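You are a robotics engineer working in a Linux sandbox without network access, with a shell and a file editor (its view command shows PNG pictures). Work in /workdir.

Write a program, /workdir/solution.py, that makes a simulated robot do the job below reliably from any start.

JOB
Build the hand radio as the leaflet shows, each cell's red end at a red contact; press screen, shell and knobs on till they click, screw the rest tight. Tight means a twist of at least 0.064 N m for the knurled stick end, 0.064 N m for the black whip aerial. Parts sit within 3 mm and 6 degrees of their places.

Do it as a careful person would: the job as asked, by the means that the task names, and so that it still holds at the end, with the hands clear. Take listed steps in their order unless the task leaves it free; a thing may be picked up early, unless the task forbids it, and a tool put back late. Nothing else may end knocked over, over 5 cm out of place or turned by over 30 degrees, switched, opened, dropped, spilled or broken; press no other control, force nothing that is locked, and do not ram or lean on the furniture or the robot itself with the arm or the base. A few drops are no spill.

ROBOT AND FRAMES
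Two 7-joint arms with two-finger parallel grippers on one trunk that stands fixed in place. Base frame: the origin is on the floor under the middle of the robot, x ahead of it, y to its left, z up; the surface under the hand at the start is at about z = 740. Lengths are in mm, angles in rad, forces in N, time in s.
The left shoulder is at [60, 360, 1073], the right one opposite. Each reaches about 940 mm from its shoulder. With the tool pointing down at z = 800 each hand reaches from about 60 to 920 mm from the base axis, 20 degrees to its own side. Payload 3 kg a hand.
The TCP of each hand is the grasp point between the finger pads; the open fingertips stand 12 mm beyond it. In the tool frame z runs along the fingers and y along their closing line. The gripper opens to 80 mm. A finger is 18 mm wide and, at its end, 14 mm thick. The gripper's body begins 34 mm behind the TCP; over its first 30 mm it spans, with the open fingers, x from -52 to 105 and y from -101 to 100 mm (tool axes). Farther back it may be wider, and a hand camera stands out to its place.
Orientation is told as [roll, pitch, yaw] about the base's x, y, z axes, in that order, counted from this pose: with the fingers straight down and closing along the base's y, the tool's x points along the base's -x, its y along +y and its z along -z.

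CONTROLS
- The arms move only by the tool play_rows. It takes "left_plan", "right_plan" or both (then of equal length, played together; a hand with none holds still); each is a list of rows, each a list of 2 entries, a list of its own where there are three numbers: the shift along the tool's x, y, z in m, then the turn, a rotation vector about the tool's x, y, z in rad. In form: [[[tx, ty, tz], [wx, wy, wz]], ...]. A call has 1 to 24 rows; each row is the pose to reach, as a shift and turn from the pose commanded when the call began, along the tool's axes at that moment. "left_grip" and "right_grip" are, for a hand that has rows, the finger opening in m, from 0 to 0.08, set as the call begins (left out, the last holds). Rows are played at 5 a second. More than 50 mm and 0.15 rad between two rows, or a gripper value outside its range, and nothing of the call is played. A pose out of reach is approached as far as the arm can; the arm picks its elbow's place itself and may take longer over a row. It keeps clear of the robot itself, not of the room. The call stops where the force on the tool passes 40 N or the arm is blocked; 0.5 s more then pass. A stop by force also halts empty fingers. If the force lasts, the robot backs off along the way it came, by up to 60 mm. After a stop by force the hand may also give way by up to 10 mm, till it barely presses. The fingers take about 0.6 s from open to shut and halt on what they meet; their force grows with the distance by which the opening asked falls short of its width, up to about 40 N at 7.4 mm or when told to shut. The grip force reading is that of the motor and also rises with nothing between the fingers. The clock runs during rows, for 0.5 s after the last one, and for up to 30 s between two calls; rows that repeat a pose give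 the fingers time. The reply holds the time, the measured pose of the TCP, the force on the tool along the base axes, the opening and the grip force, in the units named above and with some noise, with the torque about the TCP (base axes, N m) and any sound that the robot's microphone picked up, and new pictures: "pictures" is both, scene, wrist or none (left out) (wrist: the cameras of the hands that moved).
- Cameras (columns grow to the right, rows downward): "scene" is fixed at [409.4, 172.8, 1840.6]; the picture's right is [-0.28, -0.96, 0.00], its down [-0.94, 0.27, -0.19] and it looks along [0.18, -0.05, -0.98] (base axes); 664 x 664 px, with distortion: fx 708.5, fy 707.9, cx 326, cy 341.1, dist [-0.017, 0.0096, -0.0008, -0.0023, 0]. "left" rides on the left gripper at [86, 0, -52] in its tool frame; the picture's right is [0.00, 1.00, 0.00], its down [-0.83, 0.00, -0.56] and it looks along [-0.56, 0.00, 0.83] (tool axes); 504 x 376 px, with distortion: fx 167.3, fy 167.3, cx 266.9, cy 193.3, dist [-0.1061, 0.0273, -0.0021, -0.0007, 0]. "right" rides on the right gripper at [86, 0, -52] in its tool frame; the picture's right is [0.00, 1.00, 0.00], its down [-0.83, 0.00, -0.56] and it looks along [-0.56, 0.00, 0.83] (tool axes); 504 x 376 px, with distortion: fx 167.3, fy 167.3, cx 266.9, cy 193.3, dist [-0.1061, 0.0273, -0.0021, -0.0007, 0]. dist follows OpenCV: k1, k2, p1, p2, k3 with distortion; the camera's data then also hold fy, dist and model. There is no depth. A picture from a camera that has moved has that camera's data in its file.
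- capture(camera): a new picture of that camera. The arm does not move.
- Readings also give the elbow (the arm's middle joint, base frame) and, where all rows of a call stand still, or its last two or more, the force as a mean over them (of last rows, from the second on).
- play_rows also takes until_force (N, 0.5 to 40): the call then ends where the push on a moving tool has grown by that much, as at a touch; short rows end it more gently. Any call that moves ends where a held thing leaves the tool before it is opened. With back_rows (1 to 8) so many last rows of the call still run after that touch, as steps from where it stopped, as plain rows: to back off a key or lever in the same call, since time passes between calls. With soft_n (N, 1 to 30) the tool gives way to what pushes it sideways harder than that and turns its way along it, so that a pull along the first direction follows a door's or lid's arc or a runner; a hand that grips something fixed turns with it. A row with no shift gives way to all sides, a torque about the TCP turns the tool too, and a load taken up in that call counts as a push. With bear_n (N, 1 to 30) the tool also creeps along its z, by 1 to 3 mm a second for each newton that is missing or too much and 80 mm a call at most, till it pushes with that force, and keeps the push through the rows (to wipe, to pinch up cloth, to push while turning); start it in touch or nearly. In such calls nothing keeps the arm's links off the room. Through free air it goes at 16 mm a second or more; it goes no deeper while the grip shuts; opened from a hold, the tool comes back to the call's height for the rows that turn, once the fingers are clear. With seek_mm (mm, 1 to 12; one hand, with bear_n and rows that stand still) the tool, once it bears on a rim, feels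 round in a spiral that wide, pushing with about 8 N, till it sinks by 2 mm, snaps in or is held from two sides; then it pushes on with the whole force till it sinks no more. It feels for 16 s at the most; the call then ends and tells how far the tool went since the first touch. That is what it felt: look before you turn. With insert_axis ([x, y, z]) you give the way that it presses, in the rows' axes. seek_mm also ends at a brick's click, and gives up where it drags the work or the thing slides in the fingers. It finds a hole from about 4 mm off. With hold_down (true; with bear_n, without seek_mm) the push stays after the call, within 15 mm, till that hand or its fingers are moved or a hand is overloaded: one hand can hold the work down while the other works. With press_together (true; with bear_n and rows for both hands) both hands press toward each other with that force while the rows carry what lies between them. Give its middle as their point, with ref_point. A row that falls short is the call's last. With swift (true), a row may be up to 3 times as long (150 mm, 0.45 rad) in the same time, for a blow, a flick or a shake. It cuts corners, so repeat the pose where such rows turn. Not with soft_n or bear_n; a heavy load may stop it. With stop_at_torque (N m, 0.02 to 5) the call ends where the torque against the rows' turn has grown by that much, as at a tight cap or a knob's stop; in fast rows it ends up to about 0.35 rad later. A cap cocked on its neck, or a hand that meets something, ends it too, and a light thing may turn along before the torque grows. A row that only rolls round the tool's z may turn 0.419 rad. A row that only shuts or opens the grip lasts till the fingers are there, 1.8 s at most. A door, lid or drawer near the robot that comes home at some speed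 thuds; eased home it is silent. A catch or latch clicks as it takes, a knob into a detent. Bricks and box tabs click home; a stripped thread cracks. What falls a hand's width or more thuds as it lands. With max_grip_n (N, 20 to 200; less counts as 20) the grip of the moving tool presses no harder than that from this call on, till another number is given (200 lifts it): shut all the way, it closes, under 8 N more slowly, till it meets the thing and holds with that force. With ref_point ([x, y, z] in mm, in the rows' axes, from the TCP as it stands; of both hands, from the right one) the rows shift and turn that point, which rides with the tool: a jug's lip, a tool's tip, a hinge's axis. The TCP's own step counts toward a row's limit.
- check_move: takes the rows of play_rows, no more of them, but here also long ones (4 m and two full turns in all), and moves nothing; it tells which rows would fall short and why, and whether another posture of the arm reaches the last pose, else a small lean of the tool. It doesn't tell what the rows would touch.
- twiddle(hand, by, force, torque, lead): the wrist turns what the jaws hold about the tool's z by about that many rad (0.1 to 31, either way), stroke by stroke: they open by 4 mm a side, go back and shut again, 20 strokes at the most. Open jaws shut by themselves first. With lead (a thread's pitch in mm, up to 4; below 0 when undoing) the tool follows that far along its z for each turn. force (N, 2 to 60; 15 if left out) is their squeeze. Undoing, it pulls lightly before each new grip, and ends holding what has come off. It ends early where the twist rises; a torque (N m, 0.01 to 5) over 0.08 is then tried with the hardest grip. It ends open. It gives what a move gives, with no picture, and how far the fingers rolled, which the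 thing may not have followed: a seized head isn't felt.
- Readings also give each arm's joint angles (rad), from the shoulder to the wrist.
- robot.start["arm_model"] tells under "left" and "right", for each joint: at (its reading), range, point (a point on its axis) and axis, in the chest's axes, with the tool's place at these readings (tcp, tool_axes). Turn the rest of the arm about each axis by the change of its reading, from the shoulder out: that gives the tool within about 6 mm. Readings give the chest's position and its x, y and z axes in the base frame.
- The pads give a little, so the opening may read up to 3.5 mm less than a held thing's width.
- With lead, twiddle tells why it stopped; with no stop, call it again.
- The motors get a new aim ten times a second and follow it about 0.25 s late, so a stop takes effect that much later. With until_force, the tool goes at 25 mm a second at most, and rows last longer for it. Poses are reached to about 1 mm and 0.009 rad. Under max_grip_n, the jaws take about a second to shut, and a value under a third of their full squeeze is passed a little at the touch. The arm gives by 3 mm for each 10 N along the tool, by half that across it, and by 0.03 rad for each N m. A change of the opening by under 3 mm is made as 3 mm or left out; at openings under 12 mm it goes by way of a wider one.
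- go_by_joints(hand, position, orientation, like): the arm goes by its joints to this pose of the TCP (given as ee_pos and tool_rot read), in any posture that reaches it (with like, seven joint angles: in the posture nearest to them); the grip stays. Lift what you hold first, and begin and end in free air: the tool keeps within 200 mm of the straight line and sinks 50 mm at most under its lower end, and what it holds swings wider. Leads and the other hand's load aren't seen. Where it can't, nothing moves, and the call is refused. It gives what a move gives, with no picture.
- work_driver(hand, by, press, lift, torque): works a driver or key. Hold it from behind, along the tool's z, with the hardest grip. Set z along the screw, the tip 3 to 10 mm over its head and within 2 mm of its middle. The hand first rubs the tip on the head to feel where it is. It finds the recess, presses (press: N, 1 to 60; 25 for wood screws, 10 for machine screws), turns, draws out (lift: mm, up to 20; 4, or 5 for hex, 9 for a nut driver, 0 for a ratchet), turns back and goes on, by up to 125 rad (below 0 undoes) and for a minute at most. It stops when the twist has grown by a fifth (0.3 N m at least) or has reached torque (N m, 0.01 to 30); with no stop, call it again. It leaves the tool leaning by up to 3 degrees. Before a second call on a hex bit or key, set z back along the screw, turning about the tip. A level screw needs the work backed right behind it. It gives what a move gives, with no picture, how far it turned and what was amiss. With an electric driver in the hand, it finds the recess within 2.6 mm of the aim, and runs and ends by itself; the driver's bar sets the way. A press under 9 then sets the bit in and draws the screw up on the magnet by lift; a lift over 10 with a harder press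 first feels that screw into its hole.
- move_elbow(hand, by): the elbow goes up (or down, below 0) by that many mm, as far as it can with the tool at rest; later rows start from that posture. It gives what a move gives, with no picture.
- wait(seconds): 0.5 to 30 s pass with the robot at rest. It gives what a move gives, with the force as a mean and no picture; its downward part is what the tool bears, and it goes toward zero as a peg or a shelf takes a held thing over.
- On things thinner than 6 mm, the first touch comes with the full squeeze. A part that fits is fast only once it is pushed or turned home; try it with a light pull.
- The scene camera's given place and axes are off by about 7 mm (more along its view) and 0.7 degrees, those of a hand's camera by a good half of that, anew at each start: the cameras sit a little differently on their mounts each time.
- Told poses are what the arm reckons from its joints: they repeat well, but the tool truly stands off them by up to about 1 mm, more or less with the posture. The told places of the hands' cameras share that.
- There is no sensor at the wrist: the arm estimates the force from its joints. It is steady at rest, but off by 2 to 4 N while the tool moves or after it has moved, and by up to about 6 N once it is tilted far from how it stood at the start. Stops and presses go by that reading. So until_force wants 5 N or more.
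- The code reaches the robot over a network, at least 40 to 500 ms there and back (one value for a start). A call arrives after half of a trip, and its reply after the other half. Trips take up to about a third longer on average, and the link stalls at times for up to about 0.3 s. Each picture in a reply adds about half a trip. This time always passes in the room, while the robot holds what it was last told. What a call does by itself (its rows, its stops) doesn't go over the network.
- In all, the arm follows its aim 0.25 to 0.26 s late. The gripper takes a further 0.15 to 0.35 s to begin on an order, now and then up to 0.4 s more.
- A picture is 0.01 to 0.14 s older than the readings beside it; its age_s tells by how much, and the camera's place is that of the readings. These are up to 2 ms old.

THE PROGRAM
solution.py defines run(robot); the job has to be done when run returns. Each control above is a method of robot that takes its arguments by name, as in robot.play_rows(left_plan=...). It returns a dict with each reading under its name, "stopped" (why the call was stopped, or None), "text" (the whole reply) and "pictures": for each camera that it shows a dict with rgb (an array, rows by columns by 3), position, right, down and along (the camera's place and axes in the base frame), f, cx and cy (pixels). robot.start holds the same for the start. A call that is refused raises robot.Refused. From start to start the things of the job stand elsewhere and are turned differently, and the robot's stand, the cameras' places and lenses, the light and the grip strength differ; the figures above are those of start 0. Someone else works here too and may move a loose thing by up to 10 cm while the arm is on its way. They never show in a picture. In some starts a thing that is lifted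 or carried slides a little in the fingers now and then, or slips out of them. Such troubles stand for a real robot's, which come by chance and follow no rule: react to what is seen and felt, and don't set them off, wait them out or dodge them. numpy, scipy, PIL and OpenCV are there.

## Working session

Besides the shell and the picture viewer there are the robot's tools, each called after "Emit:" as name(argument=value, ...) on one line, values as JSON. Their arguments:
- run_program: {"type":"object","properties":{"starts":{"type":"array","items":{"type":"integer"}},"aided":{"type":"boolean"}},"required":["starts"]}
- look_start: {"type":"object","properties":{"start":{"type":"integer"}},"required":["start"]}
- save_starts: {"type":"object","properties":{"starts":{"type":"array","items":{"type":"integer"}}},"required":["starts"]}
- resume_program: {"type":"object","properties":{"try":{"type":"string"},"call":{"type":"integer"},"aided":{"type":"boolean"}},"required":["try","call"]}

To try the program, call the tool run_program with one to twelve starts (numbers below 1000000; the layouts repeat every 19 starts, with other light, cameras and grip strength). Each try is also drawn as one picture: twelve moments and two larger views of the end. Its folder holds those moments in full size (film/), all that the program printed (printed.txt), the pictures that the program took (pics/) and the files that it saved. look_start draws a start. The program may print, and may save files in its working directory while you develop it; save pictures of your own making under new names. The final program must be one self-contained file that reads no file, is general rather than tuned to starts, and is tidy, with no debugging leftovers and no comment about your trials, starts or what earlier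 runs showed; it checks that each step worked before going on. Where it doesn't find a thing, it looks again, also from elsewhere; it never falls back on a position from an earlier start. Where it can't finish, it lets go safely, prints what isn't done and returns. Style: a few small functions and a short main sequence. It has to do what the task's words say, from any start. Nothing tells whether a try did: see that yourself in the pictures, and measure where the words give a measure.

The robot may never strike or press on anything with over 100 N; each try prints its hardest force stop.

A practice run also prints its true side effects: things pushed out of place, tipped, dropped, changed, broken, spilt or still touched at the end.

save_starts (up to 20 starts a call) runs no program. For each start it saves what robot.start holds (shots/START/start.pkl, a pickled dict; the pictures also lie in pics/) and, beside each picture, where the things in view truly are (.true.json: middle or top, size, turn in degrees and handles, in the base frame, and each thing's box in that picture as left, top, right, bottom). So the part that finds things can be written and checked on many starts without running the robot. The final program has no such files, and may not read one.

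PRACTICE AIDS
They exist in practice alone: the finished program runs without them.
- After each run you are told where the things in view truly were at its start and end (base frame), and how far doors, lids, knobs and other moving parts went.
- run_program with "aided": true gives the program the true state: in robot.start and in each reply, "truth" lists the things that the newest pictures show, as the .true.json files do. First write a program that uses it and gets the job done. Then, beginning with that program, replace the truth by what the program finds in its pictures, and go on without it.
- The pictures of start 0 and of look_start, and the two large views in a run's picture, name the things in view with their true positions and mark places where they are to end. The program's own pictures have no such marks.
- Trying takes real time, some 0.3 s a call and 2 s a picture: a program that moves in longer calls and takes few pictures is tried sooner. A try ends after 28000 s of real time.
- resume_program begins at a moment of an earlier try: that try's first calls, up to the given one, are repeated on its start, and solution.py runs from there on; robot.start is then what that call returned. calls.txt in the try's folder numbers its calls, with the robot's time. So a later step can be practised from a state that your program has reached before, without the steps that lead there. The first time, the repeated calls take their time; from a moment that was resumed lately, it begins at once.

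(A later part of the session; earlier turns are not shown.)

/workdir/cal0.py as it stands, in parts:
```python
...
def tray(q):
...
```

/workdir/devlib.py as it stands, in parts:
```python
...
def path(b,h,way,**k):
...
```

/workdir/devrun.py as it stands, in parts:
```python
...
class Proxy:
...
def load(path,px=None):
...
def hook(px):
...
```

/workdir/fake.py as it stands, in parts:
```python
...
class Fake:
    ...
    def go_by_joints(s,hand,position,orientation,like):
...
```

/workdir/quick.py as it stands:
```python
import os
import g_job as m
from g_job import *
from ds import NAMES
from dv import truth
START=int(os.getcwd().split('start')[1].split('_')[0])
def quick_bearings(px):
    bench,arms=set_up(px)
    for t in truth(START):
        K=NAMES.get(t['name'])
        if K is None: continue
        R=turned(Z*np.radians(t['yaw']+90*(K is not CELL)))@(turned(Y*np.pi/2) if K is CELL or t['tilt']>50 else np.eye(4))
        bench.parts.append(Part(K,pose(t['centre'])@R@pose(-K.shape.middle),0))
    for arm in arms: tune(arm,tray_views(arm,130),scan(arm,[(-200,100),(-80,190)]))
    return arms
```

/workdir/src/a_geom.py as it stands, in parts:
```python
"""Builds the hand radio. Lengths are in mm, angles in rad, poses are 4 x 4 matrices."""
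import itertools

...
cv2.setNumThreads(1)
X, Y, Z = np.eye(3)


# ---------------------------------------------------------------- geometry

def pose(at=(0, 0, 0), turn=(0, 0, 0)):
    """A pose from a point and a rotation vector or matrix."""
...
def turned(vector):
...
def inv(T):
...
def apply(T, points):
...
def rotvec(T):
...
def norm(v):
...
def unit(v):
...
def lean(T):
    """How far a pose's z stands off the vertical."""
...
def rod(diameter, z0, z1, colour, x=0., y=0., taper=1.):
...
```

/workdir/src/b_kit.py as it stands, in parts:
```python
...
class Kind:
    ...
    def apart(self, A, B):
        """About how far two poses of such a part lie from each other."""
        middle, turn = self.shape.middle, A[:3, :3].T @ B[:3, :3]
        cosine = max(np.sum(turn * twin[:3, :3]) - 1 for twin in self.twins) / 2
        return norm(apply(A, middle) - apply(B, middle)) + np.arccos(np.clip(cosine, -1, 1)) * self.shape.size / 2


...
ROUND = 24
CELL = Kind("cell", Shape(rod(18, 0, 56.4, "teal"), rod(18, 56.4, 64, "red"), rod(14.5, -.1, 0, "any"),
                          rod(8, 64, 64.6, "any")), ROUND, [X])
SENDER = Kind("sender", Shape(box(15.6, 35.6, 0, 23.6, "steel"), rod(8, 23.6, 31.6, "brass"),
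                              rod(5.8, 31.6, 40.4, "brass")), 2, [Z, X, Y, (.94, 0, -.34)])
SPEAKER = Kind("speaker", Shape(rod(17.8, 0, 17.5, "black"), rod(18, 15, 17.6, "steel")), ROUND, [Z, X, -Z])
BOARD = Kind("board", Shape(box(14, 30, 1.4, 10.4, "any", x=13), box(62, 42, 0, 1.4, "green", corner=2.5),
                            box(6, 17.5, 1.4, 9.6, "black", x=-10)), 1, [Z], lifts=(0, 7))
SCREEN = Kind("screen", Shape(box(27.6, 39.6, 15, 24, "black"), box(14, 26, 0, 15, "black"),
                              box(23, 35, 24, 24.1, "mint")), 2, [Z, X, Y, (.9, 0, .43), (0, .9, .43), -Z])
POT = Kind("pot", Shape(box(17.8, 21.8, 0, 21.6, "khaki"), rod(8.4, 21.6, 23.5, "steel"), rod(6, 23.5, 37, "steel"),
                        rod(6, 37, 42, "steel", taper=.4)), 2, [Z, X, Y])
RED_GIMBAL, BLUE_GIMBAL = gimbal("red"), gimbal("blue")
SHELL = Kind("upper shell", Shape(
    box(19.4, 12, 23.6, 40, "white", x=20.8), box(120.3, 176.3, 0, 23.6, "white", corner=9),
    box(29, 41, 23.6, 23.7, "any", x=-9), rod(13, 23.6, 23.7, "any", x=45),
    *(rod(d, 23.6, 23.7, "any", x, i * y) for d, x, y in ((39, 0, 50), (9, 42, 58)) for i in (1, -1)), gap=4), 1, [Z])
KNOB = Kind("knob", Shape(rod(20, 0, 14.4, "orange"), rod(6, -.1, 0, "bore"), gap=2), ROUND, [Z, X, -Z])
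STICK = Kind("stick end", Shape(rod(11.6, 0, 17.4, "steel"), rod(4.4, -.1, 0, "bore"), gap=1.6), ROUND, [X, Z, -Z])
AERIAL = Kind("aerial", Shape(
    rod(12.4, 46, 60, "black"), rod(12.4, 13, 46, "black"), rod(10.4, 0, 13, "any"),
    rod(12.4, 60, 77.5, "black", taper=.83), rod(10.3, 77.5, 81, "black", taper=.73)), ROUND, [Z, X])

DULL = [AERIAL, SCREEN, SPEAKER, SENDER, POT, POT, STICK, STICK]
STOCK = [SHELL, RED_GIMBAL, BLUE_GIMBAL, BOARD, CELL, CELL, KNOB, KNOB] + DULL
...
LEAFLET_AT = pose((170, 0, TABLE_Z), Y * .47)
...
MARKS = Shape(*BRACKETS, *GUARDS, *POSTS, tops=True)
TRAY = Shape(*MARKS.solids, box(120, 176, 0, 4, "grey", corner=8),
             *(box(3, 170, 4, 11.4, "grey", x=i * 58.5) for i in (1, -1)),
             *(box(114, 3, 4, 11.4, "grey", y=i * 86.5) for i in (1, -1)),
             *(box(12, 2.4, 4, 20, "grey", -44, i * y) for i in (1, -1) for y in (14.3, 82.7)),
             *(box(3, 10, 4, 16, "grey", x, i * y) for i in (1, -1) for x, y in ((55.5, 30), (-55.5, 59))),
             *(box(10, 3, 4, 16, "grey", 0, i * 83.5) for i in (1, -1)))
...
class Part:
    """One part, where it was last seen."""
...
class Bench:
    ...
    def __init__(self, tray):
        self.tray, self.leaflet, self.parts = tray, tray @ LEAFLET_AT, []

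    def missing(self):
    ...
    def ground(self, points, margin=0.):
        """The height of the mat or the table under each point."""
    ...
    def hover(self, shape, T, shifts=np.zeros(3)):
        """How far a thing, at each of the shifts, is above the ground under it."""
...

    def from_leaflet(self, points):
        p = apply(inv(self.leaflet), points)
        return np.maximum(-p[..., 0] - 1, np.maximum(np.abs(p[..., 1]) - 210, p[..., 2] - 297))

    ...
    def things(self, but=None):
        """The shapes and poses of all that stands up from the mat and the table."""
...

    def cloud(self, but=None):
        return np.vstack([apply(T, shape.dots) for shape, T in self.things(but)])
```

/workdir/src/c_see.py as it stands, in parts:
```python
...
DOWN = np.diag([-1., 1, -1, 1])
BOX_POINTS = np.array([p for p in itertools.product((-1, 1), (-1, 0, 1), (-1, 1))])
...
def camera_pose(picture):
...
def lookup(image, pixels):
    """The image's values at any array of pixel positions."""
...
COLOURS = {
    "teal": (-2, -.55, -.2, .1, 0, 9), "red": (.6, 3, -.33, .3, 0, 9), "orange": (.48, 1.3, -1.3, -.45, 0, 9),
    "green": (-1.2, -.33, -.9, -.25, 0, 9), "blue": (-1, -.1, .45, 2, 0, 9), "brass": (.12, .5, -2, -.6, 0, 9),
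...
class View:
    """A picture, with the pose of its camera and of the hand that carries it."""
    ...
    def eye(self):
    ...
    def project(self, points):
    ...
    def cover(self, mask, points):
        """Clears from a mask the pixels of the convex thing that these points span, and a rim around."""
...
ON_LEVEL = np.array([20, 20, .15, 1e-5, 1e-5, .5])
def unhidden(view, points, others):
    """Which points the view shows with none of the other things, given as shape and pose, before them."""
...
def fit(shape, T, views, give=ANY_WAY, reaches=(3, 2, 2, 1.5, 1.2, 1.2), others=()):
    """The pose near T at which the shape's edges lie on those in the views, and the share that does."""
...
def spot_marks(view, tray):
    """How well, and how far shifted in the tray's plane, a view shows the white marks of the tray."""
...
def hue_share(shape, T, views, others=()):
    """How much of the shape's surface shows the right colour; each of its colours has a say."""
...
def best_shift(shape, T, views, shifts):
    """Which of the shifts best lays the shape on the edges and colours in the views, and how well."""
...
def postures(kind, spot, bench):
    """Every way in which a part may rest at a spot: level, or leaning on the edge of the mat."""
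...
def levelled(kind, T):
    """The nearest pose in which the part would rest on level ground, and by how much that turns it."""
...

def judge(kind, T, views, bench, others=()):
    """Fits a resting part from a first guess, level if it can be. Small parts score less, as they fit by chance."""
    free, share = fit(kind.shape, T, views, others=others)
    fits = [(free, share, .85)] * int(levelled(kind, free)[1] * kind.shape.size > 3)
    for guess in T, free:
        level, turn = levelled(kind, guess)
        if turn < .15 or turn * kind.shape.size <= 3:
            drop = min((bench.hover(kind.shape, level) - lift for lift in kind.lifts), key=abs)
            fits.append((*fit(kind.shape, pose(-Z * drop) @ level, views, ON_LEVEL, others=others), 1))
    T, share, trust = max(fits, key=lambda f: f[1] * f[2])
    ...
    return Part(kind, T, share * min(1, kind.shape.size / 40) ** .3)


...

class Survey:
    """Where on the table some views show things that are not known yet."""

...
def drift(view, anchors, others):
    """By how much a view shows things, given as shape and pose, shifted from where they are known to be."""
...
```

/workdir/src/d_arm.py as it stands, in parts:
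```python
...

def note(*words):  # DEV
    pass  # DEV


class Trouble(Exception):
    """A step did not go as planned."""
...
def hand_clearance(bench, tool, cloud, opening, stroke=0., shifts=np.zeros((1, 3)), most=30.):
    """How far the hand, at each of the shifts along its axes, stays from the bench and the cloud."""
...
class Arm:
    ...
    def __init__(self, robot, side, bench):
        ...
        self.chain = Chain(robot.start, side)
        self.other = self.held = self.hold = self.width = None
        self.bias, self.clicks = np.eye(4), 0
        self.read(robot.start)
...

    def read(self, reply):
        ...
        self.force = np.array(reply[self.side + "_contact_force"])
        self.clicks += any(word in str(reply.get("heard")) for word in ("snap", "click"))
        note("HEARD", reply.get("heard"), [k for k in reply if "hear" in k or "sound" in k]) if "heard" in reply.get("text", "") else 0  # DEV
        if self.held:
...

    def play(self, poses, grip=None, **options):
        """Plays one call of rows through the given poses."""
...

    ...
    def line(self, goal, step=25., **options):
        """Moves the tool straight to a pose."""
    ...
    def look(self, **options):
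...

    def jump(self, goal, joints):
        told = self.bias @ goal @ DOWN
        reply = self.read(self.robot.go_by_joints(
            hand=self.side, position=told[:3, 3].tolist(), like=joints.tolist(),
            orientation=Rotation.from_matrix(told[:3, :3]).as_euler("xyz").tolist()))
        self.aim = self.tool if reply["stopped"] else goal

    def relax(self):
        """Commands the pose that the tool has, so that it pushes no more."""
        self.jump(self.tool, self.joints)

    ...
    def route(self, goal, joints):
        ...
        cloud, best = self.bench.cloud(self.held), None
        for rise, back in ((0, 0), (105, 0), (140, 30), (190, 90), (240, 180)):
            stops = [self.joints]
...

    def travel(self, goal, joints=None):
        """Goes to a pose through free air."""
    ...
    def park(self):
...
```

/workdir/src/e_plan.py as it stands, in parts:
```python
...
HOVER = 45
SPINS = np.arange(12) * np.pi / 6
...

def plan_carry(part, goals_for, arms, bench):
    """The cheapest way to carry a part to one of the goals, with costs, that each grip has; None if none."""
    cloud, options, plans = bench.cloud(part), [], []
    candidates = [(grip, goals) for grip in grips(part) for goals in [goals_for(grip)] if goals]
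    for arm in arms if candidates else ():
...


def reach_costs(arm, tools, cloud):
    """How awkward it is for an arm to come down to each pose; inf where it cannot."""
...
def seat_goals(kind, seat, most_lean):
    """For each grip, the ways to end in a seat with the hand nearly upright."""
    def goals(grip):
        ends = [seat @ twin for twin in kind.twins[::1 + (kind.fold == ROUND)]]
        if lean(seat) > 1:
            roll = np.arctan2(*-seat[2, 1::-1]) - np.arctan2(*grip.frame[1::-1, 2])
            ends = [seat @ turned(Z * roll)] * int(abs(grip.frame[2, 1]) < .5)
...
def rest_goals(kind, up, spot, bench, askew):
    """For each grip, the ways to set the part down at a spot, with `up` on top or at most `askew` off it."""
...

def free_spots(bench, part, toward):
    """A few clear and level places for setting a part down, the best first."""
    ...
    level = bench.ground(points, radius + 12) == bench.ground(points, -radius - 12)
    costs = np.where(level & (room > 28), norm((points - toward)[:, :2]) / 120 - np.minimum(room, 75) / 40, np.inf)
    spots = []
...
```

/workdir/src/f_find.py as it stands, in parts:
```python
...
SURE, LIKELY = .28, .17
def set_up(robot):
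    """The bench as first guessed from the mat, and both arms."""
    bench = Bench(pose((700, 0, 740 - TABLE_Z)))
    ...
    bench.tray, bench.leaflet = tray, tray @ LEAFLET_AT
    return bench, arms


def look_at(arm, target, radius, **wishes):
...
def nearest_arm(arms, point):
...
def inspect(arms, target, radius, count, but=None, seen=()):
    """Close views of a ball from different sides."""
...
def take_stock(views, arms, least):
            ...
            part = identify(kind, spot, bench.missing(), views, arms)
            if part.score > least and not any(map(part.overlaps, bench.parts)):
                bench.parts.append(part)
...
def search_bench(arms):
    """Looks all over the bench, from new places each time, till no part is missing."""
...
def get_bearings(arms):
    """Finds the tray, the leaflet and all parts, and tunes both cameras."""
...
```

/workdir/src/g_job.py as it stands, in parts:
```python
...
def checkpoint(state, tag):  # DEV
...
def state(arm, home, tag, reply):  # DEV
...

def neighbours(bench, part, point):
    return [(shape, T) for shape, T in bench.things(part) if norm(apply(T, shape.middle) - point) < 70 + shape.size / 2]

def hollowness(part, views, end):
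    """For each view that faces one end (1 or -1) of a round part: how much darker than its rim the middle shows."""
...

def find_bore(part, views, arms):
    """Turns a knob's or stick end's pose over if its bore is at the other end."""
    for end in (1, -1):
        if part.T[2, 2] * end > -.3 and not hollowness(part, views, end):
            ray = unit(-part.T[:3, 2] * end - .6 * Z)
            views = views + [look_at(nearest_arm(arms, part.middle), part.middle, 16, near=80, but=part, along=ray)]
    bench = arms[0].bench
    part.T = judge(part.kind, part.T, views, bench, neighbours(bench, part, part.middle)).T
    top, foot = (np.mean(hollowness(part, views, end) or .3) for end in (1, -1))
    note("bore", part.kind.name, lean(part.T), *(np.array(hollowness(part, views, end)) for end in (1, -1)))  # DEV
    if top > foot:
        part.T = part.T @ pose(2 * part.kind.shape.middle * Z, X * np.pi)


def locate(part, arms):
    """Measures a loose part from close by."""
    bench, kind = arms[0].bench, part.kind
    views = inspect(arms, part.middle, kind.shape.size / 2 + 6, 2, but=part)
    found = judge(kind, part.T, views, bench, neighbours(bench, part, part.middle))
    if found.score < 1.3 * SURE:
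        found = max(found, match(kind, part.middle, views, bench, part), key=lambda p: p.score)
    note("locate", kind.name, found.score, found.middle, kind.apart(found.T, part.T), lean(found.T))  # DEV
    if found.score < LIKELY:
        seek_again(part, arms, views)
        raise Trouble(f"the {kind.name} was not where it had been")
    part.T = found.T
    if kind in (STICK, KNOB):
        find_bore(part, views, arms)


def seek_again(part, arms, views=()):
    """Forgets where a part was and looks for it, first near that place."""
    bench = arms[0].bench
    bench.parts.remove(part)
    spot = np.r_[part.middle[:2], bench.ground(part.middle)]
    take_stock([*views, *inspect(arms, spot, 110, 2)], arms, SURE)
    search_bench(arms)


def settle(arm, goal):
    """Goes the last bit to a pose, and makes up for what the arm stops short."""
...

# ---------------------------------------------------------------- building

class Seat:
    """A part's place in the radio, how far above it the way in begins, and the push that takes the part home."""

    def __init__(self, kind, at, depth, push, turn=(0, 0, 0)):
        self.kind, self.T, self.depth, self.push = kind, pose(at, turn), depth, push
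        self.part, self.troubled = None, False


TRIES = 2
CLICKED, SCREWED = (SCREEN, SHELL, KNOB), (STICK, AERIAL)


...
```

```bash
cd /workdir; cat > ed.py <<'E'
def sub(f,a,b,n=1):
    f='/workdir/src/'+f; s=open(f).read(); assert s.count(a)>=1,(f,a); open(f,'w').write(s.replace(a,b,n))
def between(f,a,b,new):
    f='/workdir/src/'+f; s=open(f).read(); i=s.index(a); j=s.index(b,i) if b else len(s); open(f,'w').write(s[:i]+new+s[j:])
E
python - <<'E'
from ed import *
sub('b_kit.py','rod(20, 0, 14.4, "orange")','rod(19.9, 0, 13.9, "orange")')
sub('b_kit.py','rod(11.6, 0, 17.4, "steel")','rod(11.5, 0, 17.1, "steel")')
sub('b_kit.py','''        cosine = max(np.sum(turn * twin[:3, :3]) - 1 for twin in self.twins) / 2
''','''        cosine = turn[2, 2] if self.fold == ROUND else max(np.sum(turn * twin[:3, :3]) - 1 for twin in self.twins) / 2
''')
sub('b_kit.py','''        self.tray, self.leaflet, self.parts = tray, tray @ LEAFLET_AT, []
''','''        self.tray, self.leaflet, self.parts, self.scene = tray, tray @ LEAFLET_AT, [], None
''')
sub('b_kit.py','''    def from_leaflet(self''','''    def perch(self, spot, radius):
        """How high above the mat the radio reaches around a spot."""
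        points = np.vstack([apply(shape_at, shape.dots) for shape, shape_at in [(TRAY, self.tray), *self.seated()]])
        return np.max(points[norm((points - spot)[:, :2]) < radius, 2] - self.tray[2, 3], initial=0)

    def seated(self):
        return [(part.kind.shape, part.T) for part in self.parts if part.seated]

    def from_leaflet(self''')
sub('b_kit.py','apply(shape_at, shape.dots) for shape, shape_at in','apply(T, shape.dots) for shape, T in')
sub('b_kit.py','''    def cloud(self, but=None):''','''    def neighbours(self, point, but=None):
        return [(shape, T) for shape, T in self.things(but)
                if norm(apply(T, shape.middle) - point) < 65 + shape.size / 2]

    def cloud(self, but=None):''')
sub('c_see.py','"orange": (.48, 1.3, -1.3, -.45, 0, 9)','"orange": (.4, 1.3, -1.3, -.38, 0, 9)')
between('c_see.py','def judge(','class Survey','''def judge(kind, T, views, bench, but=None):
    """Fits a resting part from a first guess, level if it can be. Small parts score less, as they fit by chance."""
    shape, middle = kind.shape, apply(T, kind.shape.middle)
    others, perch = bench.neighbours(middle, but), bench.perch(middle, shape.size / 2)
    free, share = fit(shape, T, views, others=others)
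    fits = [(free, share, .85)] * int(perch > 0 or levelled(kind, free)[1] * shape.size > 3)
    for guess in T, free:
        level, turn = levelled(kind, guess)
        if turn < .15 or turn * shape.size <= 3:
            drop = min((bench.hover(shape, level) - lift for lift in kind.lifts), key=abs)
            fits.append((*fit(shape, pose(-Z * drop) @ level, views, ON_LEVEL, others=others), 1))
    T, share, trust = max(fits, key=lambda f: f[1] * f[2])
    height = bench.hover(shape, T)
    afloat = min(abs(height - lift) for lift in (*kind.lifts, np.clip(height, 0, perch)))
    share *= trust * (.25 + .75 * hue_share(shape, T, views, others)) / (1 + (afloat / 5) ** 2)
    return Part(kind, T, share * min(1, shape.size / 40) ** .3)


def disc(radius, count=8):
    steps = np.linspace(-radius, radius, 2 * count + 1)
    return np.array([(x, y, 0) for x in steps for y in steps if np.hypot(x, y) < radius * 1.05])


def resting_guesses(kind, spot, views, bench):
    """Scores and poses for a part that rests on the mat or the table near a spot."""
    grid = disc(9 + kind.shape.size / 8)
    for T, lift in itertools.product(postures(kind, spot, bench), kind.lifts):
        yield best_shift(kind.shape, T, views, grid + np.outer(lift - bench.hover(kind.shape, T, grid), Z))


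def tumbled_guesses(kind, spot, views, bench):
    """Scores and poses for a part that lies any way near a spot, also on top of the radio."""
    perch = bench.perch(spot, kind.shape.size / 2 + 8)
    grid = np.vstack([disc(11 + kind.shape.size / 8) + Z * z for z in np.arange(-6, 7, 2) * min(1, .15 + perch)])
    for tilt in np.linspace(0, np.pi, 13):
        rolls = max(1, round(24 * np.sin(tilt) / kind.fold))
        for roll, spin in itertools.product(np.arange(rolls) / rolls / kind.fold, np.arange(24) / 24):
            T = pose(spot, Z * spin * 2 * np.pi) @ turned(Y * tilt) @ turned(Z * roll * 2 * np.pi)
            T = T @ pose(-kind.shape.middle)
            for lift in np.arange(6 * (perch > 0), perch + 7, 14) - bench.hover(kind.shape, T):
                yield best_shift(kind.shape, pose(Z * lift) @ T, views, grid)


def match(kind, spot, views, bench, but=None, guess=resting_guesses):
    """The best fit of a kind of part near a spot, apart from the known parts."""
    spot = np.r_[spot[:2], bench.ground(spot) + 10]
    around = spot + Z * bench.perch(spot, 12) + BOX_POINTS * [kind.shape.size / 3, kind.shape.size / 3, 6]
    views = [view for view in views if unhidden(view, around, bench.neighbours(spot, but)).mean() > .6]
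    views = sorted(views, key=lambda view: norm(view.eye - spot))[:3]
    guesses, picked = sorted(guess(kind, spot, views, bench) if views else (), key=lambda g: -g[0]), []
    known = [part for part in bench.parts if part is not but and norm(part.middle - spot) < 130]
    for score, T in guesses:
        if (len(picked) < (6 if guess is resting_guesses else 20) and score > .7 * guesses[0][0]
                and all(kind.apart(T, P) > 3 for P in picked) and not any(map(Part(kind, T, 0).overlaps, known))):
            picked.append(T)
    parts = [judge(kind, T, views, bench, but) for T in picked]
    return max(parts, key=lambda part: part.score, default=Part(kind, pose(spot), 0))


def changed_spots(before, after, bench):
    """The places on the bench where two views from one camera differ most, the plainest first."""
    a, b = (cv2.log(view.image + 20) for view in (before, after))
    b -= np.median(b - a, (0, 1))
    change = sum(np.maximum(0, np.maximum(p - cv2.dilate(q, None), cv2.erode(q, None) - p)) for p, q in ((a, b), (b, a)))
    x, y = np.meshgrid(np.arange(-400., 300, 3), np.arange(-600., 600, 3))
    points = apply(bench.tray, np.stack([x, y, 12 + 0 * x], -1))
    change = lookup(np.clip(norm(change) - .05, 0, .3) * after.free, after.project(points))
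    evidence, spots = cv2.GaussianBlur(change * (bench.from_leaflet(points) > 0), (0, 0), 3), []
    while len(spots) < 4 and evidence.max() > .004:
        near = norm(points - points.reshape(-1, 3)[evidence.argmax()]) < 42
        spots.append(np.average(points[near], 0, evidence[near]))
        note("change", spots[-1], evidence.max())  # DEV
        evidence[near | (norm(points - spots[-1]) < 50)] = 0
    return spots


''')
sub('d_arm.py','''def note(*words):  # DEV
    pass  # DEV


''','')
sub('a_geom.py','''X, Y, Z = np.eye(3)
''','''X, Y, Z = np.eye(3)


def note(*words):  # DEV
    pass  # DEV
''')
sub('d_arm.py','''        self.other = self.held = self.hold = self.width = None
''','''        self.other = self.held = self.hold = self.width = self.first_seen = None
''')
between('d_arm.py','        note("HEARD"','    def play(','''        note("HEARD", reply.get("heard")) if reply.get("heard") else 0  # DEV
        if self.held and ("left the tool" in str(reply["stopped"]) or self.opening < min(self.width - 4, 8)):
            part, self.held = self.held, None
            self.bench.parts.remove(part)
            raise Trouble(f"the {part.kind.name} slipped out of the fingers")
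        if self.held:
            self.held.T = self.tool @ self.hold
        return reply

''')
between('d_arm.py','    def jump(','    def relax(','''    def jump(self, goal, joints):
        """Takes a posture by the joints, if the arm agrees to it."""
        told = self.bias @ goal @ DOWN
        with contextlib.suppress(self.robot.Refused):
            reply = self.read(self.robot.go_by_joints(
                hand=self.side, position=told[:3, 3].tolist(), like=joints.tolist(),
                orientation=Rotation.from_matrix(told[:3, :3]).as_euler("xyz").tolist()))
            self.aim = self.tool if reply["stopped"] else goal

''')
sub('a_geom.py','import itertools','import contextlib\nimport itertools')
sub('d_arm.py','((0, 0), (105, 0), (140, 30)','((0, 0), (85, 0), (110, 0), (140, 30)')
sub('f_find.py','''            if part.score > least and not any(map(part.overlaps, bench.parts)):''','''            if part.score > least and not any(map(part.overlaps, bench.parts)):''')
open('/workdir/src/f_find.py','a').write('''    view = scene_view(arms)
    bench.scene = View(view.picture, pose(-bench.tray[:3, :2] @ spot_marks(view, bench.tray)[1]) @ view.camera)
    note("scene", spot_marks(view, bench.tray))  # DEV


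def scene_view(arms):
    """The scene camera's view of the bench, with both arms out of the way."""
    for arm in arms:
        arm.park()
    picture, last = arms[0].robot.capture(camera="scene")["pictures"]["scene"], arms[0].bench.scene
    view = View(picture, last.camera if last else camera_pose(picture))
    for arm in arms:
        view.cover(view.free, apply(arm.tool, BOX_POINTS * [60, 80, 30]))
    return view


def match_any(kind, spot, views, bench, but=None):
    """The best fit of a part near a spot, at rest in a usual way or else tumbled."""
    found = match(kind, spot, views, bench, but)
    if found.score < 1.2 * SURE or bench.perch(spot, kind.shape.size / 2):
        found = max(found, match(kind, spot, views, bench, but, tumbled_guesses), key=lambda part: part.score)
    return found


def find_lost(arms):
    """Looks for lost parts where the scene has changed since it was last seen, and then all over."""
    bench, doubtful = arms[0].bench, []
    for spot in changed_spots(bench.scene, scene_view(arms), bench) if bench.missing() else ():
        for kind in dict.fromkeys(bench.missing()):
            with contextlib.suppress(Trouble):
                target = np.r_[spot[:2], bench.ground(spot) + 8 + .7 * bench.perch(spot, 12)]
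                part = match_any(kind, spot, inspect(arms, target, kind.shape.size / 2 + 16, 3), bench)
                note("lost", kind.name, part.score, part.middle, part.T[2, :3])  # DEV
                (bench.parts if part.score > SURE else doubtful).append(part)
    for part in sorted(doubtful, key=lambda part: -part.score):
        if part.kind in bench.missing() and part.score > LIKELY:
            bench.parts.append(part)
    search_bench(arms)
''')
between('g_job.py','def neighbours(','def hollowness(','')
between('g_job.py','def find_bore(',None,'''def find_bore(part, views, arms):
    """Turns a knob's or stick end's pose over if its bore is at the other end."""
    for end in (1, -1):
        if part.T[2, 2] * end > -.3 and not hollowness(part, views, end):
            ray = unit(-part.T[:3, 2] * end - .6 * Z)
            views = views + [look_at(nearest_arm(arms, part.middle), part.middle, 16, near=80, but=part, along=ray)]
    part.T = judge(part.kind, part.T, views, arms[0].bench, part).T
    top, foot = (np.mean(hollowness(part, views, end) or .25) for end in (1, -1))
    note("bore", part.kind.name, lean(part.T), *(np.array(hollowness(part, views, end)) for end in (1, -1)))  # DEV
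    if top > foot:
        part.T = part.T @ pose(2 * part.kind.shape.middle * Z, X * np.pi)


def locate(part, arms):
    """Measures a loose part from close by; one that is not there is lost."""
    bench, kind = arms[0].bench, part.kind
    views = inspect(arms, part.middle, kind.shape.size / 2 + 6, 2, but=part)
    found = judge(kind, part.T, views, bench, part)
    if found.score < 1.2 * SURE:
        search = match_any if bench.perch(part.middle, kind.shape.size / 2) else match
        found = max(found, search(kind, part.middle, views, bench, part), key=lambda p: p.score)
    note("locate", kind.name, found.score, found.middle, kind.apart(found.T, part.T), lean(found.T))  # DEV
    if found.score < LIKELY:
        bench.parts.remove(part)
        raise Trouble(f"the {kind.name} is not where it was")
    part.T = found.T
    if kind in (STICK, KNOB):
        find_bore(part, views, arms)


def settle(arm, goal):
    """Goes the last bit to a pose, and makes up for what the arm stops short."""
    arm.line(goal)
    arm.line(goal @ inv(arm.tool) @ arm.aim)


def sag(arm, view):
    """How much farther out of the fingers than thought a view shows the held part, and the share of edges met."""
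    view, give = View(view.picture, arm.mount, np.eye(4), arm.opening), np.array([.01, .4, 3, 1e-3, 1e-3, 1e-3])
    fits = [fit(arm.held.kind.shape, pose(Z * z) @ arm.hold, [view], give, (2, 1.5, 1.2)) for z in (0, 3, -3, 6)]
    T, share = max(fits, key=lambda f: f[1] - .015 * abs(f[0][2, 3] - arm.hold[2, 3]))
    return T[2, 3] - arm.hold[2, 3], share


def check_hold(arm, view):
    """Makes sure that the held part still sits in the fingers as it was gripped."""
    (before, fitted), (now, share) = arm.first_seen, sag(arm, view)
    note("hold", arm.opening - arm.width, "sag", now - before, "share", share, "of", fitted)  # DEV
    if abs(arm.opening - arm.width) > 1.5 or share < .5 * fitted or abs(now - before) > 1.8:
        raise Trouble(f"the {arm.held.kind.name} has slid in the fingers")


def grasp(part, plan):
    """Grips a part as planned."""
    arm, bench = plan.arm, plan.arm.bench
    cloud, goal = bench.cloud(part), part.T @ inv(plan.hold)
    note("plan", part.kind.name, arm.side, plan.cost, inv(plan.hold)[:3, 3], lean(goal), lean(plan.goal @ inv(plan.hold)), lean(plan.goal))  # DEV
    stroke = next((s for s in (22, 16, 11, 8) if hand_clearance(bench, goal, cloud, plan.width, s)[0] > 1.5), 6)
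    arm.travel(pose(Z * HOVER) @ goal)
    view = arm.look(grip=plan.width + stroke)
    shift, share = drift(view, [(part.kind.shape, part.T)], bench.neighbours(part.middle, part))
    note("pick", part.kind.name, arm.side, "stroke", stroke, "drift", shift, share)  # DEV
    if share < .22:
        raise Trouble(f"the {part.kind.name} is not under the hand")
    part.T, goal = pose(shift) @ part.T, pose(shift) @ goal
    arm.line(goal, until_force=8)
    note("at grip", (inv(goal) @ arm.tool)[:3, 3], rotvec(inv(goal) @ arm.tool) * 1000)  # DEV
    if arm.tool[2, 3] > goal[2, 3] + 2.5:
        raise Trouble(f"the fingers met something beside the {part.kind.name}")
    hold = pose((inv(arm.tool) @ part.T - plan.hold)[:3, 3] * [1, 0, 1]) @ plan.hold
    view = arm.look(grip=0, max_grip_n=45)
    if not -3.5 < arm.opening - plan.width < 1.5:
        arm.play([arm.aim], grip=plan.width + stroke)
        raise Trouble(f"the fingers did not shut on the {part.kind.name} as they should")
    arm.held, arm.hold, arm.width = part, hold, arm.opening
    arm.first_seen = sag(arm, view)
    note("gripped", arm.opening, "of", plan.width, *arm.first_seen)  # DEV


def lift(arm, **options):
    return arm.line(pose(Z * HOVER) @ arm.aim, **options)


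def carry(arm, goal):
    """Lifts the gripped part and brings it over a goal; gives the view from there."""
    if lift(arm)["stopped"]:
        raise Trouble(f"the {arm.held.kind.name} did not come free")
    arm.travel(pose(Z * HOVER) @ goal @ inv(arm.hold))
    view = arm.look()
    check_hold(arm, view)
    return view


def let_go(arm, stroke):
    """Opens the fingers a little and lifts the hand clear."""
    arm.held = None
    arm.play([arm.aim], grip=arm.width + stroke)
    arm.relax()
    lift(arm)


def set_down(arm, goal, slack=0.):
    """Lowers the held part onto the mat or the table and lets go; it may hang lower than thought by the slack."""
    part, home = arm.held, goal @ inv(arm.hold)
    arm.line(pose(Z * (5 + slack)) @ home)
    state(arm, home, "set", arm.line(pose(-Z * (1 + slack)) @ home, step=2, until_force=5))
    let_go(arm, 10)
    part.T = on_ground(part.kind, part.T, part.middle, arm.bench)


def put_aside(arm):
    """Sets the held part down on a free spot, tilted as it is."""
    part, bench = arm.held, arm.bench
    for spot, spin in itertools.product(free_spots(bench, part), sorted(SPINS - np.pi, key=abs)):
        goal = pose(spot, Z * spin) @ pose(-part.middle) @ part.T
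        goal = pose(-Z * bench.hover(part.kind.shape, goal)) @ goal
        tool, cloud = goal @ inv(arm.hold), bench.cloud(part)
        if reach_costs(arm, [tool], cloud)[0] < 1 and hand_clearance(bench, pose(Z * 2) @ tool, cloud, arm.width, 10) > 0:
            arm.travel(pose(Z * HOVER) @ tool)
            return set_down(arm, goal, slack=12)
    raise Trouble(f"there is no place for the {part.kind.name}")


def free_hands(arms):
    """Lifts the hands clear and puts down what they hold."""
    for arm in arms:
        arm.relax()
        if arm.tool[2, 3] < arm.bench.tray[2, 3] + 130 and lift(arm, until_force=15)["stopped"] and arm.held:
            let_go(arm, 5)
        if arm.held:
            put_aside(arm)


def set_right(part, goal, arms):
    """Measures a part and, while it lies badly, sets it down another way; gives the plan to take it to its goal."""
    for _ in range(5):
        locate(part, arms)
        plan = plan_seat(part, goal, arms)
        if plan:
            return plan
        plan = plan_upright(part, arms) or plan_shift(part, goal, arms)
        if not plan:
            break
        grasp(part, plan)
        carry(plan.arm, plan.goal)
        set_down(plan.arm, plan.goal)
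    raise Trouble(f"there is no way to take the {part.kind.name} to its place")


# ---------------------------------------------------------------- building

class Seat:
    """A part's place in the radio, how far above it the way in begins, and the push that takes the part home."""

    def __init__(self, kind, at, depth, push, turn=(0, 0, 0)):
        self.kind, self.T, self.depth, self.push, self.part = kind, pose(at, turn), depth, push, None


def radio_seats():
    """The seats in the order of the leaflet."""
    return [*(Seat(CELL, (-44, y + 32.3, 16.5), 14, 15, X * np.pi / 2) for y in (48.5, -48.5)),
            Seat(SENDER, (45, 0, 4.7), 8, 8), Seat(SPEAKER, (-43, 0, 4.7), 6.5, 8), Seat(BOARD, (1.5, 0, 9), 8, 8),
            Seat(SCREEN, (-8.6, 0, 10.6), 10, 25), *(Seat(POT, (42, y, 4.7), 7.5, 8) for y in (58, -58)),
            Seat(RED_GIMBAL, (0, 50, 5), 8.5, 8), Seat(BLUE_GIMBAL, (0, -50, 5), 8.5, 8),
            Seat(SHELL, (0, 0, 11.9), 25, 30), *(Seat(KNOB, (42, y, 36.6), 11, 25) for y in (58, -58)),
            *(Seat(STICK, (0, y, 44.3), 9, 8) for y in (50, -50)), Seat(AERIAL, (45, 0, 37.5), 9, 8)]


def radio_drift(view, bench, part, T):
    """By how much a view shows the radio shifted from where it is known to be, with a part at T in the way."""
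    seated = [(shape, at) for shape, at in bench.seated() if at is not part.T]
    if any(shape is SHELL.shape for shape, _ in seated):
        return drift(view, seated, [(part.kind.shape, T)])[0]
    return drift(view, [(MARKS, bench.tray)], seated + [(part.kind.shape, T)])[0]


def insert(arm, seat, home):
    """Lowers the held part into its seat, feeling for the seat if it meets a rim."""
    sunk = home[2, 3] + (5.3 if seat.kind in SCREWED else 2.8)
    state(arm, home, "down", arm.line(pose(Z * (home[2, 3] - 3 - arm.aim[2, 3])) @ arm.aim, step=2, until_force=6))
    for width in (3, 5):
        if arm.tool[2, 3] > sunk:
            touch = arm.tool[2, 3]
            state(arm, home, "seek", arm.play([arm.aim], bear_n=seat.push, seek_mm=width))
            arm.relax()
            if seat.kind in SCREWED and arm.tool[2, 3] < touch - 3:
                return
    if arm.tool[2, 3] > sunk:
        raise Trouble(f"the {seat.kind.name} did not go in")


def press(arm, seat, home, clicks):
    """Pushes the held part home; gives whether it has clicked, if it should."""
    state(arm, home, "push", arm.play([arm.aim] * 6, bear_n=seat.push))
    if seat.kind in CLICKED and arm.clicks == clicks:
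        state(arm, home, "push", arm.play([arm.aim] * 15, bear_n=30))
    return seat.kind not in CLICKED or arm.clicks > clicks


def screw(arm, home):
    """Turns the part that the hand has set on a thread; gives whether it got tight."""
    state(arm, home, "push", arm.play([arm.aim] * 3, bear_n=5))
    arm.held = None
    arm.relax()
    for _ in range(4):
        reply = arm.read(arm.robot.twiddle(hand=arm.side, by=20, lead=.7, torque=TIGHT))
        state(arm, home, "twiddle", reply)  # DEV
        if reply["stopped"]:
            break
    arm.relax()
    return "torque asked" in str(reply["stopped"])


def confirm(part, goal, view, arms):
    """Makes sure from a view, or else from a closer look, that a part sits at its goal."""
    bench, shape = arms[0].bench, part.kind.shape
    shown = pose(radio_drift(view, bench, part, goal)) @ goal
    others = bench.neighbours(goal[:3, 3], part)
    T, share = fit(shape, shown, [view], np.array([1, 1, 2, .03, .03, .03]), others=others)
    note("seated", part.kind.name, apply(T, shape.middle) - apply(shown, shape.middle), part.kind.apart(T, shown), share)  # DEV
    part.T, part.seated = goal, False
    if share < .42 or part.kind.apart(T, shown) > 2.5:
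        locate(part, arms)
        if part.kind.apart(part.T, goal) > 3.5:
            raise Trouble(f"the {part.kind.name} is not in its place")
    part.T, part.seated = goal, True


def fit_part(seat, arms):
    """Brings the nearest part of its kind to a seat and makes it fast."""
    bench = arms[0].bench
    goal = bench.tray @ seat.T
    loose = [part for part in bench.parts if part.kind is seat.kind and not part.seated]
    if not loose:
        raise Trouble(f"the {seat.kind.name} was not found")
    part = min(loose, key=lambda part: norm(part.middle - goal[:3, 3]))
    plan = set_right(part, goal, arms)
    arm, clicks = plan.arm, plan.arm.clicks
    grasp(part, plan)
    if part.kind.apart(part.T, goal) < 5.5:
        home = pose(Z * (goal[2, 3] - part.T[2, 3])) @ arm.tool
    else:
        view = carry(arm, plan.goal)
        home = pose(radio_drift(view, bench, part, part.T)) @ plan.goal @ inv(arm.hold)
        note("aim", (home - plan.goal @ inv(arm.hold))[:3, 3])  # DEV
        checkpoint((arms, SEATS), "hover" + seat.kind.name)  # DEV
        settle(arm, pose(Z * (seat.depth + 3)) @ home)
    insert(arm, seat, home)
    fast = screw(arm, home) if seat.kind in SCREWED else press(arm, seat, home, clicks)
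    let_go(arm, 6)
    confirm(part, goal, arm.look(), arms)
    if not fast:
        part.seated = False
        raise Trouble(f"the {seat.kind.name} is not fast yet")
    seat.part = part


def review(seats, arms):
    """Makes sure that the parts in the open radio are still in their seats."""
    bench = arms[0].bench
    for side in (1, -1):
        mine = [seat for seat in seats if seat.part and (seat.T[1, 3] >= 0) == (side > 0)]
        view = mine and look_at(nearest_arm(arms, bench.tray[:3, 3]), apply(bench.tray, (0, 32 * side, 20)), 60,
                                near=125, along=-Z)
        for seat in mine:
            part, seat.part = seat.part, None
            confirm(part, part.T, view, arms)
            seat.part = part


def build(seats, arms):
    """Fills the seats in their order; after trouble it takes stock and tries again."""
    bench, troubles, shaken = arms[0].bench, [], False
    while seat := next((seat for seat in seats if not seat.part), None):
        try:
            if shaken:
                free_hands(arms)
                find_lost(arms)
            if seat.kind is SHELL or shaken and seat.kind not in (KNOB, *SCREWED):
                review(seats, arms)
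            bench.scene, shaken = scene_view(arms), False
            fit_part(seat, arms)
            checkpoint((arms, seats), "done" + seat.kind.name)  # DEV
        except (Trouble, arms[0].robot.Refused) as trouble:
            note("TROUBLE", trouble)  # DEV
            troubles, shaken = troubles + [seat], True
            if troubles.count(seat) == TRIES:
                raise
            print(f"Trying again: {trouble}.")


def run(robot):
    seats, arms = radio_seats(), []
    globals()["SEATS"] = seats  # DEV
    try:
        arms = set_up(robot)
        get_bearings(arms)
        checkpoint((arms, seats), "bearings")  # DEV
        build(seats, arms)
    except (Trouble, robot.Refused) as trouble:
        print(f"Stopped: {trouble}.")
    with contextlib.suppress(Trouble, robot.Refused):
        free_hands(arms)
    for arm in arms:
        arm.park()
    undone = [seat.kind.name for seat in seats if not seat.part]
    print("Not fitted: " + ", ".join(undone) + "." if undone else "The radio is built.")
''')
sub('g_job.py','# ---------------------------------------------------------------- building\n','# ---------------------------------------------------------------- building\n\nTIGHT = .09  # N m\nTRIES = 8\n\n')
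sub('b_kit.py','DULL = [','CLICKED, SCREWED = (SCREEN, SHELL, KNOB), (STICK, AERIAL)\nDULL = [')
sub('f_find.py','    return bench, arms\n','    return arms\n')
sub('f_find.py','"""The bench as first guessed from the mat, and both arms."""','"""Both arms, at a bench as first guessed from the mat."""')
sub('e_plan.py','def free_spots(bench, part, toward):','def free_spots(bench, part):')
sub('e_plan.py','norm((points - toward)[:, :2]) / 120','norm(points[:, :2] - [480, 0]) / 120')
open('/workdir/src/e_plan.py','a').write('''

def on_ground(kind, T, spot, bench):
    """The pose in which a part, turned about as T is, rests level at a spot."""
    T = levelled(kind, T)[0]
    T = pose(spot - apply(T, kind.shape.middle)) @ T
    return pose(-Z * bench.hover(kind.shape, T)) @ T


def plan_seat(part, goal, arms):
    """A plan to take a part straight to its seat."""
    return plan_carry(part, seat_goals(part.kind, goal, .02 if part.kind in (KNOB, *SCREWED) else .2), arms)


def plan_upright(part, arms):
    """A plan to set a part down nearer to the robot and the right way up; one that is upside down, on its side."""
    bench, up = arms[0].bench, part.T[2, :3]
    wanted = [unit(up * [1, 1, 0] + 1e-3 * X)] if part.kind is CELL else [Z] if up[2] > -.5 else [X, Y, -X, -Y]
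    for top, spot in itertools.product(wanted, free_spots(bench, part)):
        plan = plan_carry(part, rest_goals(part.kind, top, spot, bench, .27 * (top @ up < .8)), arms)
        if plan:
            return plan


def plan_shift(part, goal, arms):
    """A plan to set a part down as it lies, at a place and so turned that it can be handled from there."""
    bench, now, fallback = arms[0].bench, part.T, None
    for spot in free_spots(bench, part):
        rests = [on_ground(part.kind, turned(Z * spin) @ now, spot, bench) for spin in SPINS]
        for rest in sorted(rests, key=lambda T: T[0, 2]):
            plan = plan_carry(part, seat_goals(part.kind, pose(.3 * Z) @ rest, .9), arms)
            part.T, fallback = rest, fallback or plan
            handy = plan and (plan_seat(part, goal, arms) or plan_upright(part, arms))
            part.T = now
            if handy:
                return plan
    return fallback
''')
sub('e_plan.py','def plan_carry(part, goals_for, arms, bench):','def plan_carry(part, goals_for, arms):')
sub('e_plan.py','''    cloud, options, plans = bench.cloud(part), [], []
''','''    bench, options, plans = arms[0].bench, [], []
    cloud = bench.cloud(part)
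''')
sub('e_plan.py','        if lean(seat) > 1:\n','        if lean(seat) > 1 and kind.fold == ROUND:\n')
sub('e_plan.py','''        ends = [seat @ twin for twin in kind.twins[::1 + (kind.fold == ROUND)]]
''','''        ends = [seat @ twin for twin in kind.twins[::1 + (kind.fold == ROUND)]] if lean(seat) < 1 else [seat]
''')
sub('g_job.py','def on_groundXX','') if 0 else 0
E
sed -i 's/bench,arms=set_up(px)/arms=set_up(px); bench=arms[0].bench/; s/^    return arms/    view=scene_view(arms); bench.scene=View(view.picture,pose(-bench.tray[:3,:2]@spot_marks(view,bench.tray)[1])@view.camera); px.note("scene",spot_marks(view,bench.tray))\n    return arms/' quick.py
cat > t15.py <<'E'
from pv import *
import time
d=devrun.load(glob.glob('runs/012_start2/ck_*doneblue*.pkl')[0]); arms=d['state'][0]; b=arms[0].bench
p=min((p for p in b.parts if p.kind is STICK),key=lambda p:norm(p.middle-[481,-85,746]))
for at in ((446,0),(481,-85)):
  for yaw in (0,90,300):
    p.T=pose((*at,746.2),Z*np.radians(yaw))@turned(Y*np.pi/2)@pose(-STICK.shape.middle)
    t=time.time(); pl=plan_upright(p,arms); k='up'
    if not pl: pl=plan_shift(p,b.tray@radio_seats()[13].T,arms); k='shift'
    print(at,yaw,k,pl and (pl.arm.side,round(pl.cost,2),pl.goal[:3,3],pl.goal[:3,2]),round(time.time()-t,1))
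E
OMP_NUM_THREADS=1 python t15.py
```

```text
(446, 0) 0 shift ('left', np.float64(0.43), array([454.67,  -0.18, 746.61]), array([-1.,  0.,  0.])) 5.1
(446, 0) 90 up ('right', np.float64(4.49), array([443.99,  -0.18, 742.27]), array([0.26, 0.  , 0.97])) 1.3
(446, 0) 300 shift ('left', np.float64(0.35), array([454.67,  -0.18, 746.61]), array([-1.,  0.,  0.])) 3.5
(481, -85) 0 shift ('left', np.float64(0.43), array([454.67,  -0.18, 746.61]), array([-1.,  0.,  0.])) 3.6
(481, -85) 90 shift ('left', np.float64(0.31), array([454.67,  -0.18, 746.61]), array([-1.,  0.,  0.])) 3.5
(481, -85) 300 up ('left', np.float64(3.95), array([444.28,  -1.28, 742.27]), array([0.22, 0.13, 0.97])) 1.5
```

```bash
cd /workdir; python - <<'E'
from ed import *
sub('g_job.py','''        self.kind, self.T, self.depth, self.push, self.part = kind, pose(at, turn), depth, push, None
''','''        self.kind, self.T, self.depth, self.push = kind, pose(at, turn), depth, push
        self.part, self.clicked = None, False
''')
between('g_job.py','def press(','def screw(','''def press(arm, seat, home):
    """Pushes the held part home; gives whether it has clicked, if it should."""
    state(arm, home, "push", arm.play([arm.aim] * 6, bear_n=seat.push))
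    if seat.kind in CLICKED and not arm.clicked:
        state(arm, home, "push", arm.play([arm.aim] * 15, bear_n=30))
    seat.clicked |= arm.clicked
    return seat.clicked or seat.kind not in CLICKED


''')
sub('g_job.py','    arm, clicks = plan.arm, plan.arm.clicks\n','    arm, arm.clicked = plan.arm, False\n')
sub('g_job.py','press(arm, seat, home, clicks)','press(arm, seat, home)')
sub('d_arm.py','self.bias, self.clicks = np.eye(4), 0','self.bias, self.clicked = np.eye(4), False')
sub('d_arm.py','self.clicks += any(','self.clicked |= any(')
sub('g_job.py','''    arm, arm.clicked = plan.arm, False
''','''    arm = plan.arm
    arm.clicked = False
''')
E
cat > sol_drop.py <<'E'
import sys,traceback
def run(robot):
    sys.path[:0]=['/workdir','/workdir/src']
    import devrun, g_job as m, quick, numpy as np
    px=devrun.Proxy(robot); devrun.hook(px)
    todo={0:[0,3],2:[6,7],4:[2,8],3:[1,5],7:[4,9],8:[6,10,11],11:[8,10,13],13:[2,10,15]}[quick.START%19]
    rng=np.random.default_rng(quick.START); dropped=set(); real=m.carry; m.TRIES=4
    def carry(arm,goal):
        part=arm.held; b=arm.bench; loc=m.apply(m.inv(b.tray),goal[:3,3])
        skip=len(todo)==3 and part.kind not in (m.KNOB,m.STICK,m.AERIAL)
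        if abs(loc[0])<70 and abs(loc[1])<95 and part not in dropped and not skip and len(dropped)<2 and (id(cur()) not in dropped):
            dropped.add(id(cur())); m.lift(arm)
            arm.travel(m.pose((*rng.uniform(-28,28,2),60))@goal@m.inv(arm.hold)); arm.held=None; arm.play([arm.aim],grip=arm.width+20); b.parts.remove(part)
            px.note('DROPPED',part.kind.name,part.middle)
            raise m.Trouble('dropped')
        return real(arm,goal)
    m.carry=carry
    try:
        arms=quick.quick_bearings(px); seats=m.radio_seats(); m.SEATS=seats=[seats[i] for i in todo]
        cur=lambda: next(s for s in seats if not s.part)
        m.build(seats,arms)
    except Exception: px.note(traceback.format_exc())
E
cp sol_drop.py solution.py; python -c "
import sys; sys.path[:0]=['/workdir/src']
import g_job"
```

```text
(no output)
```

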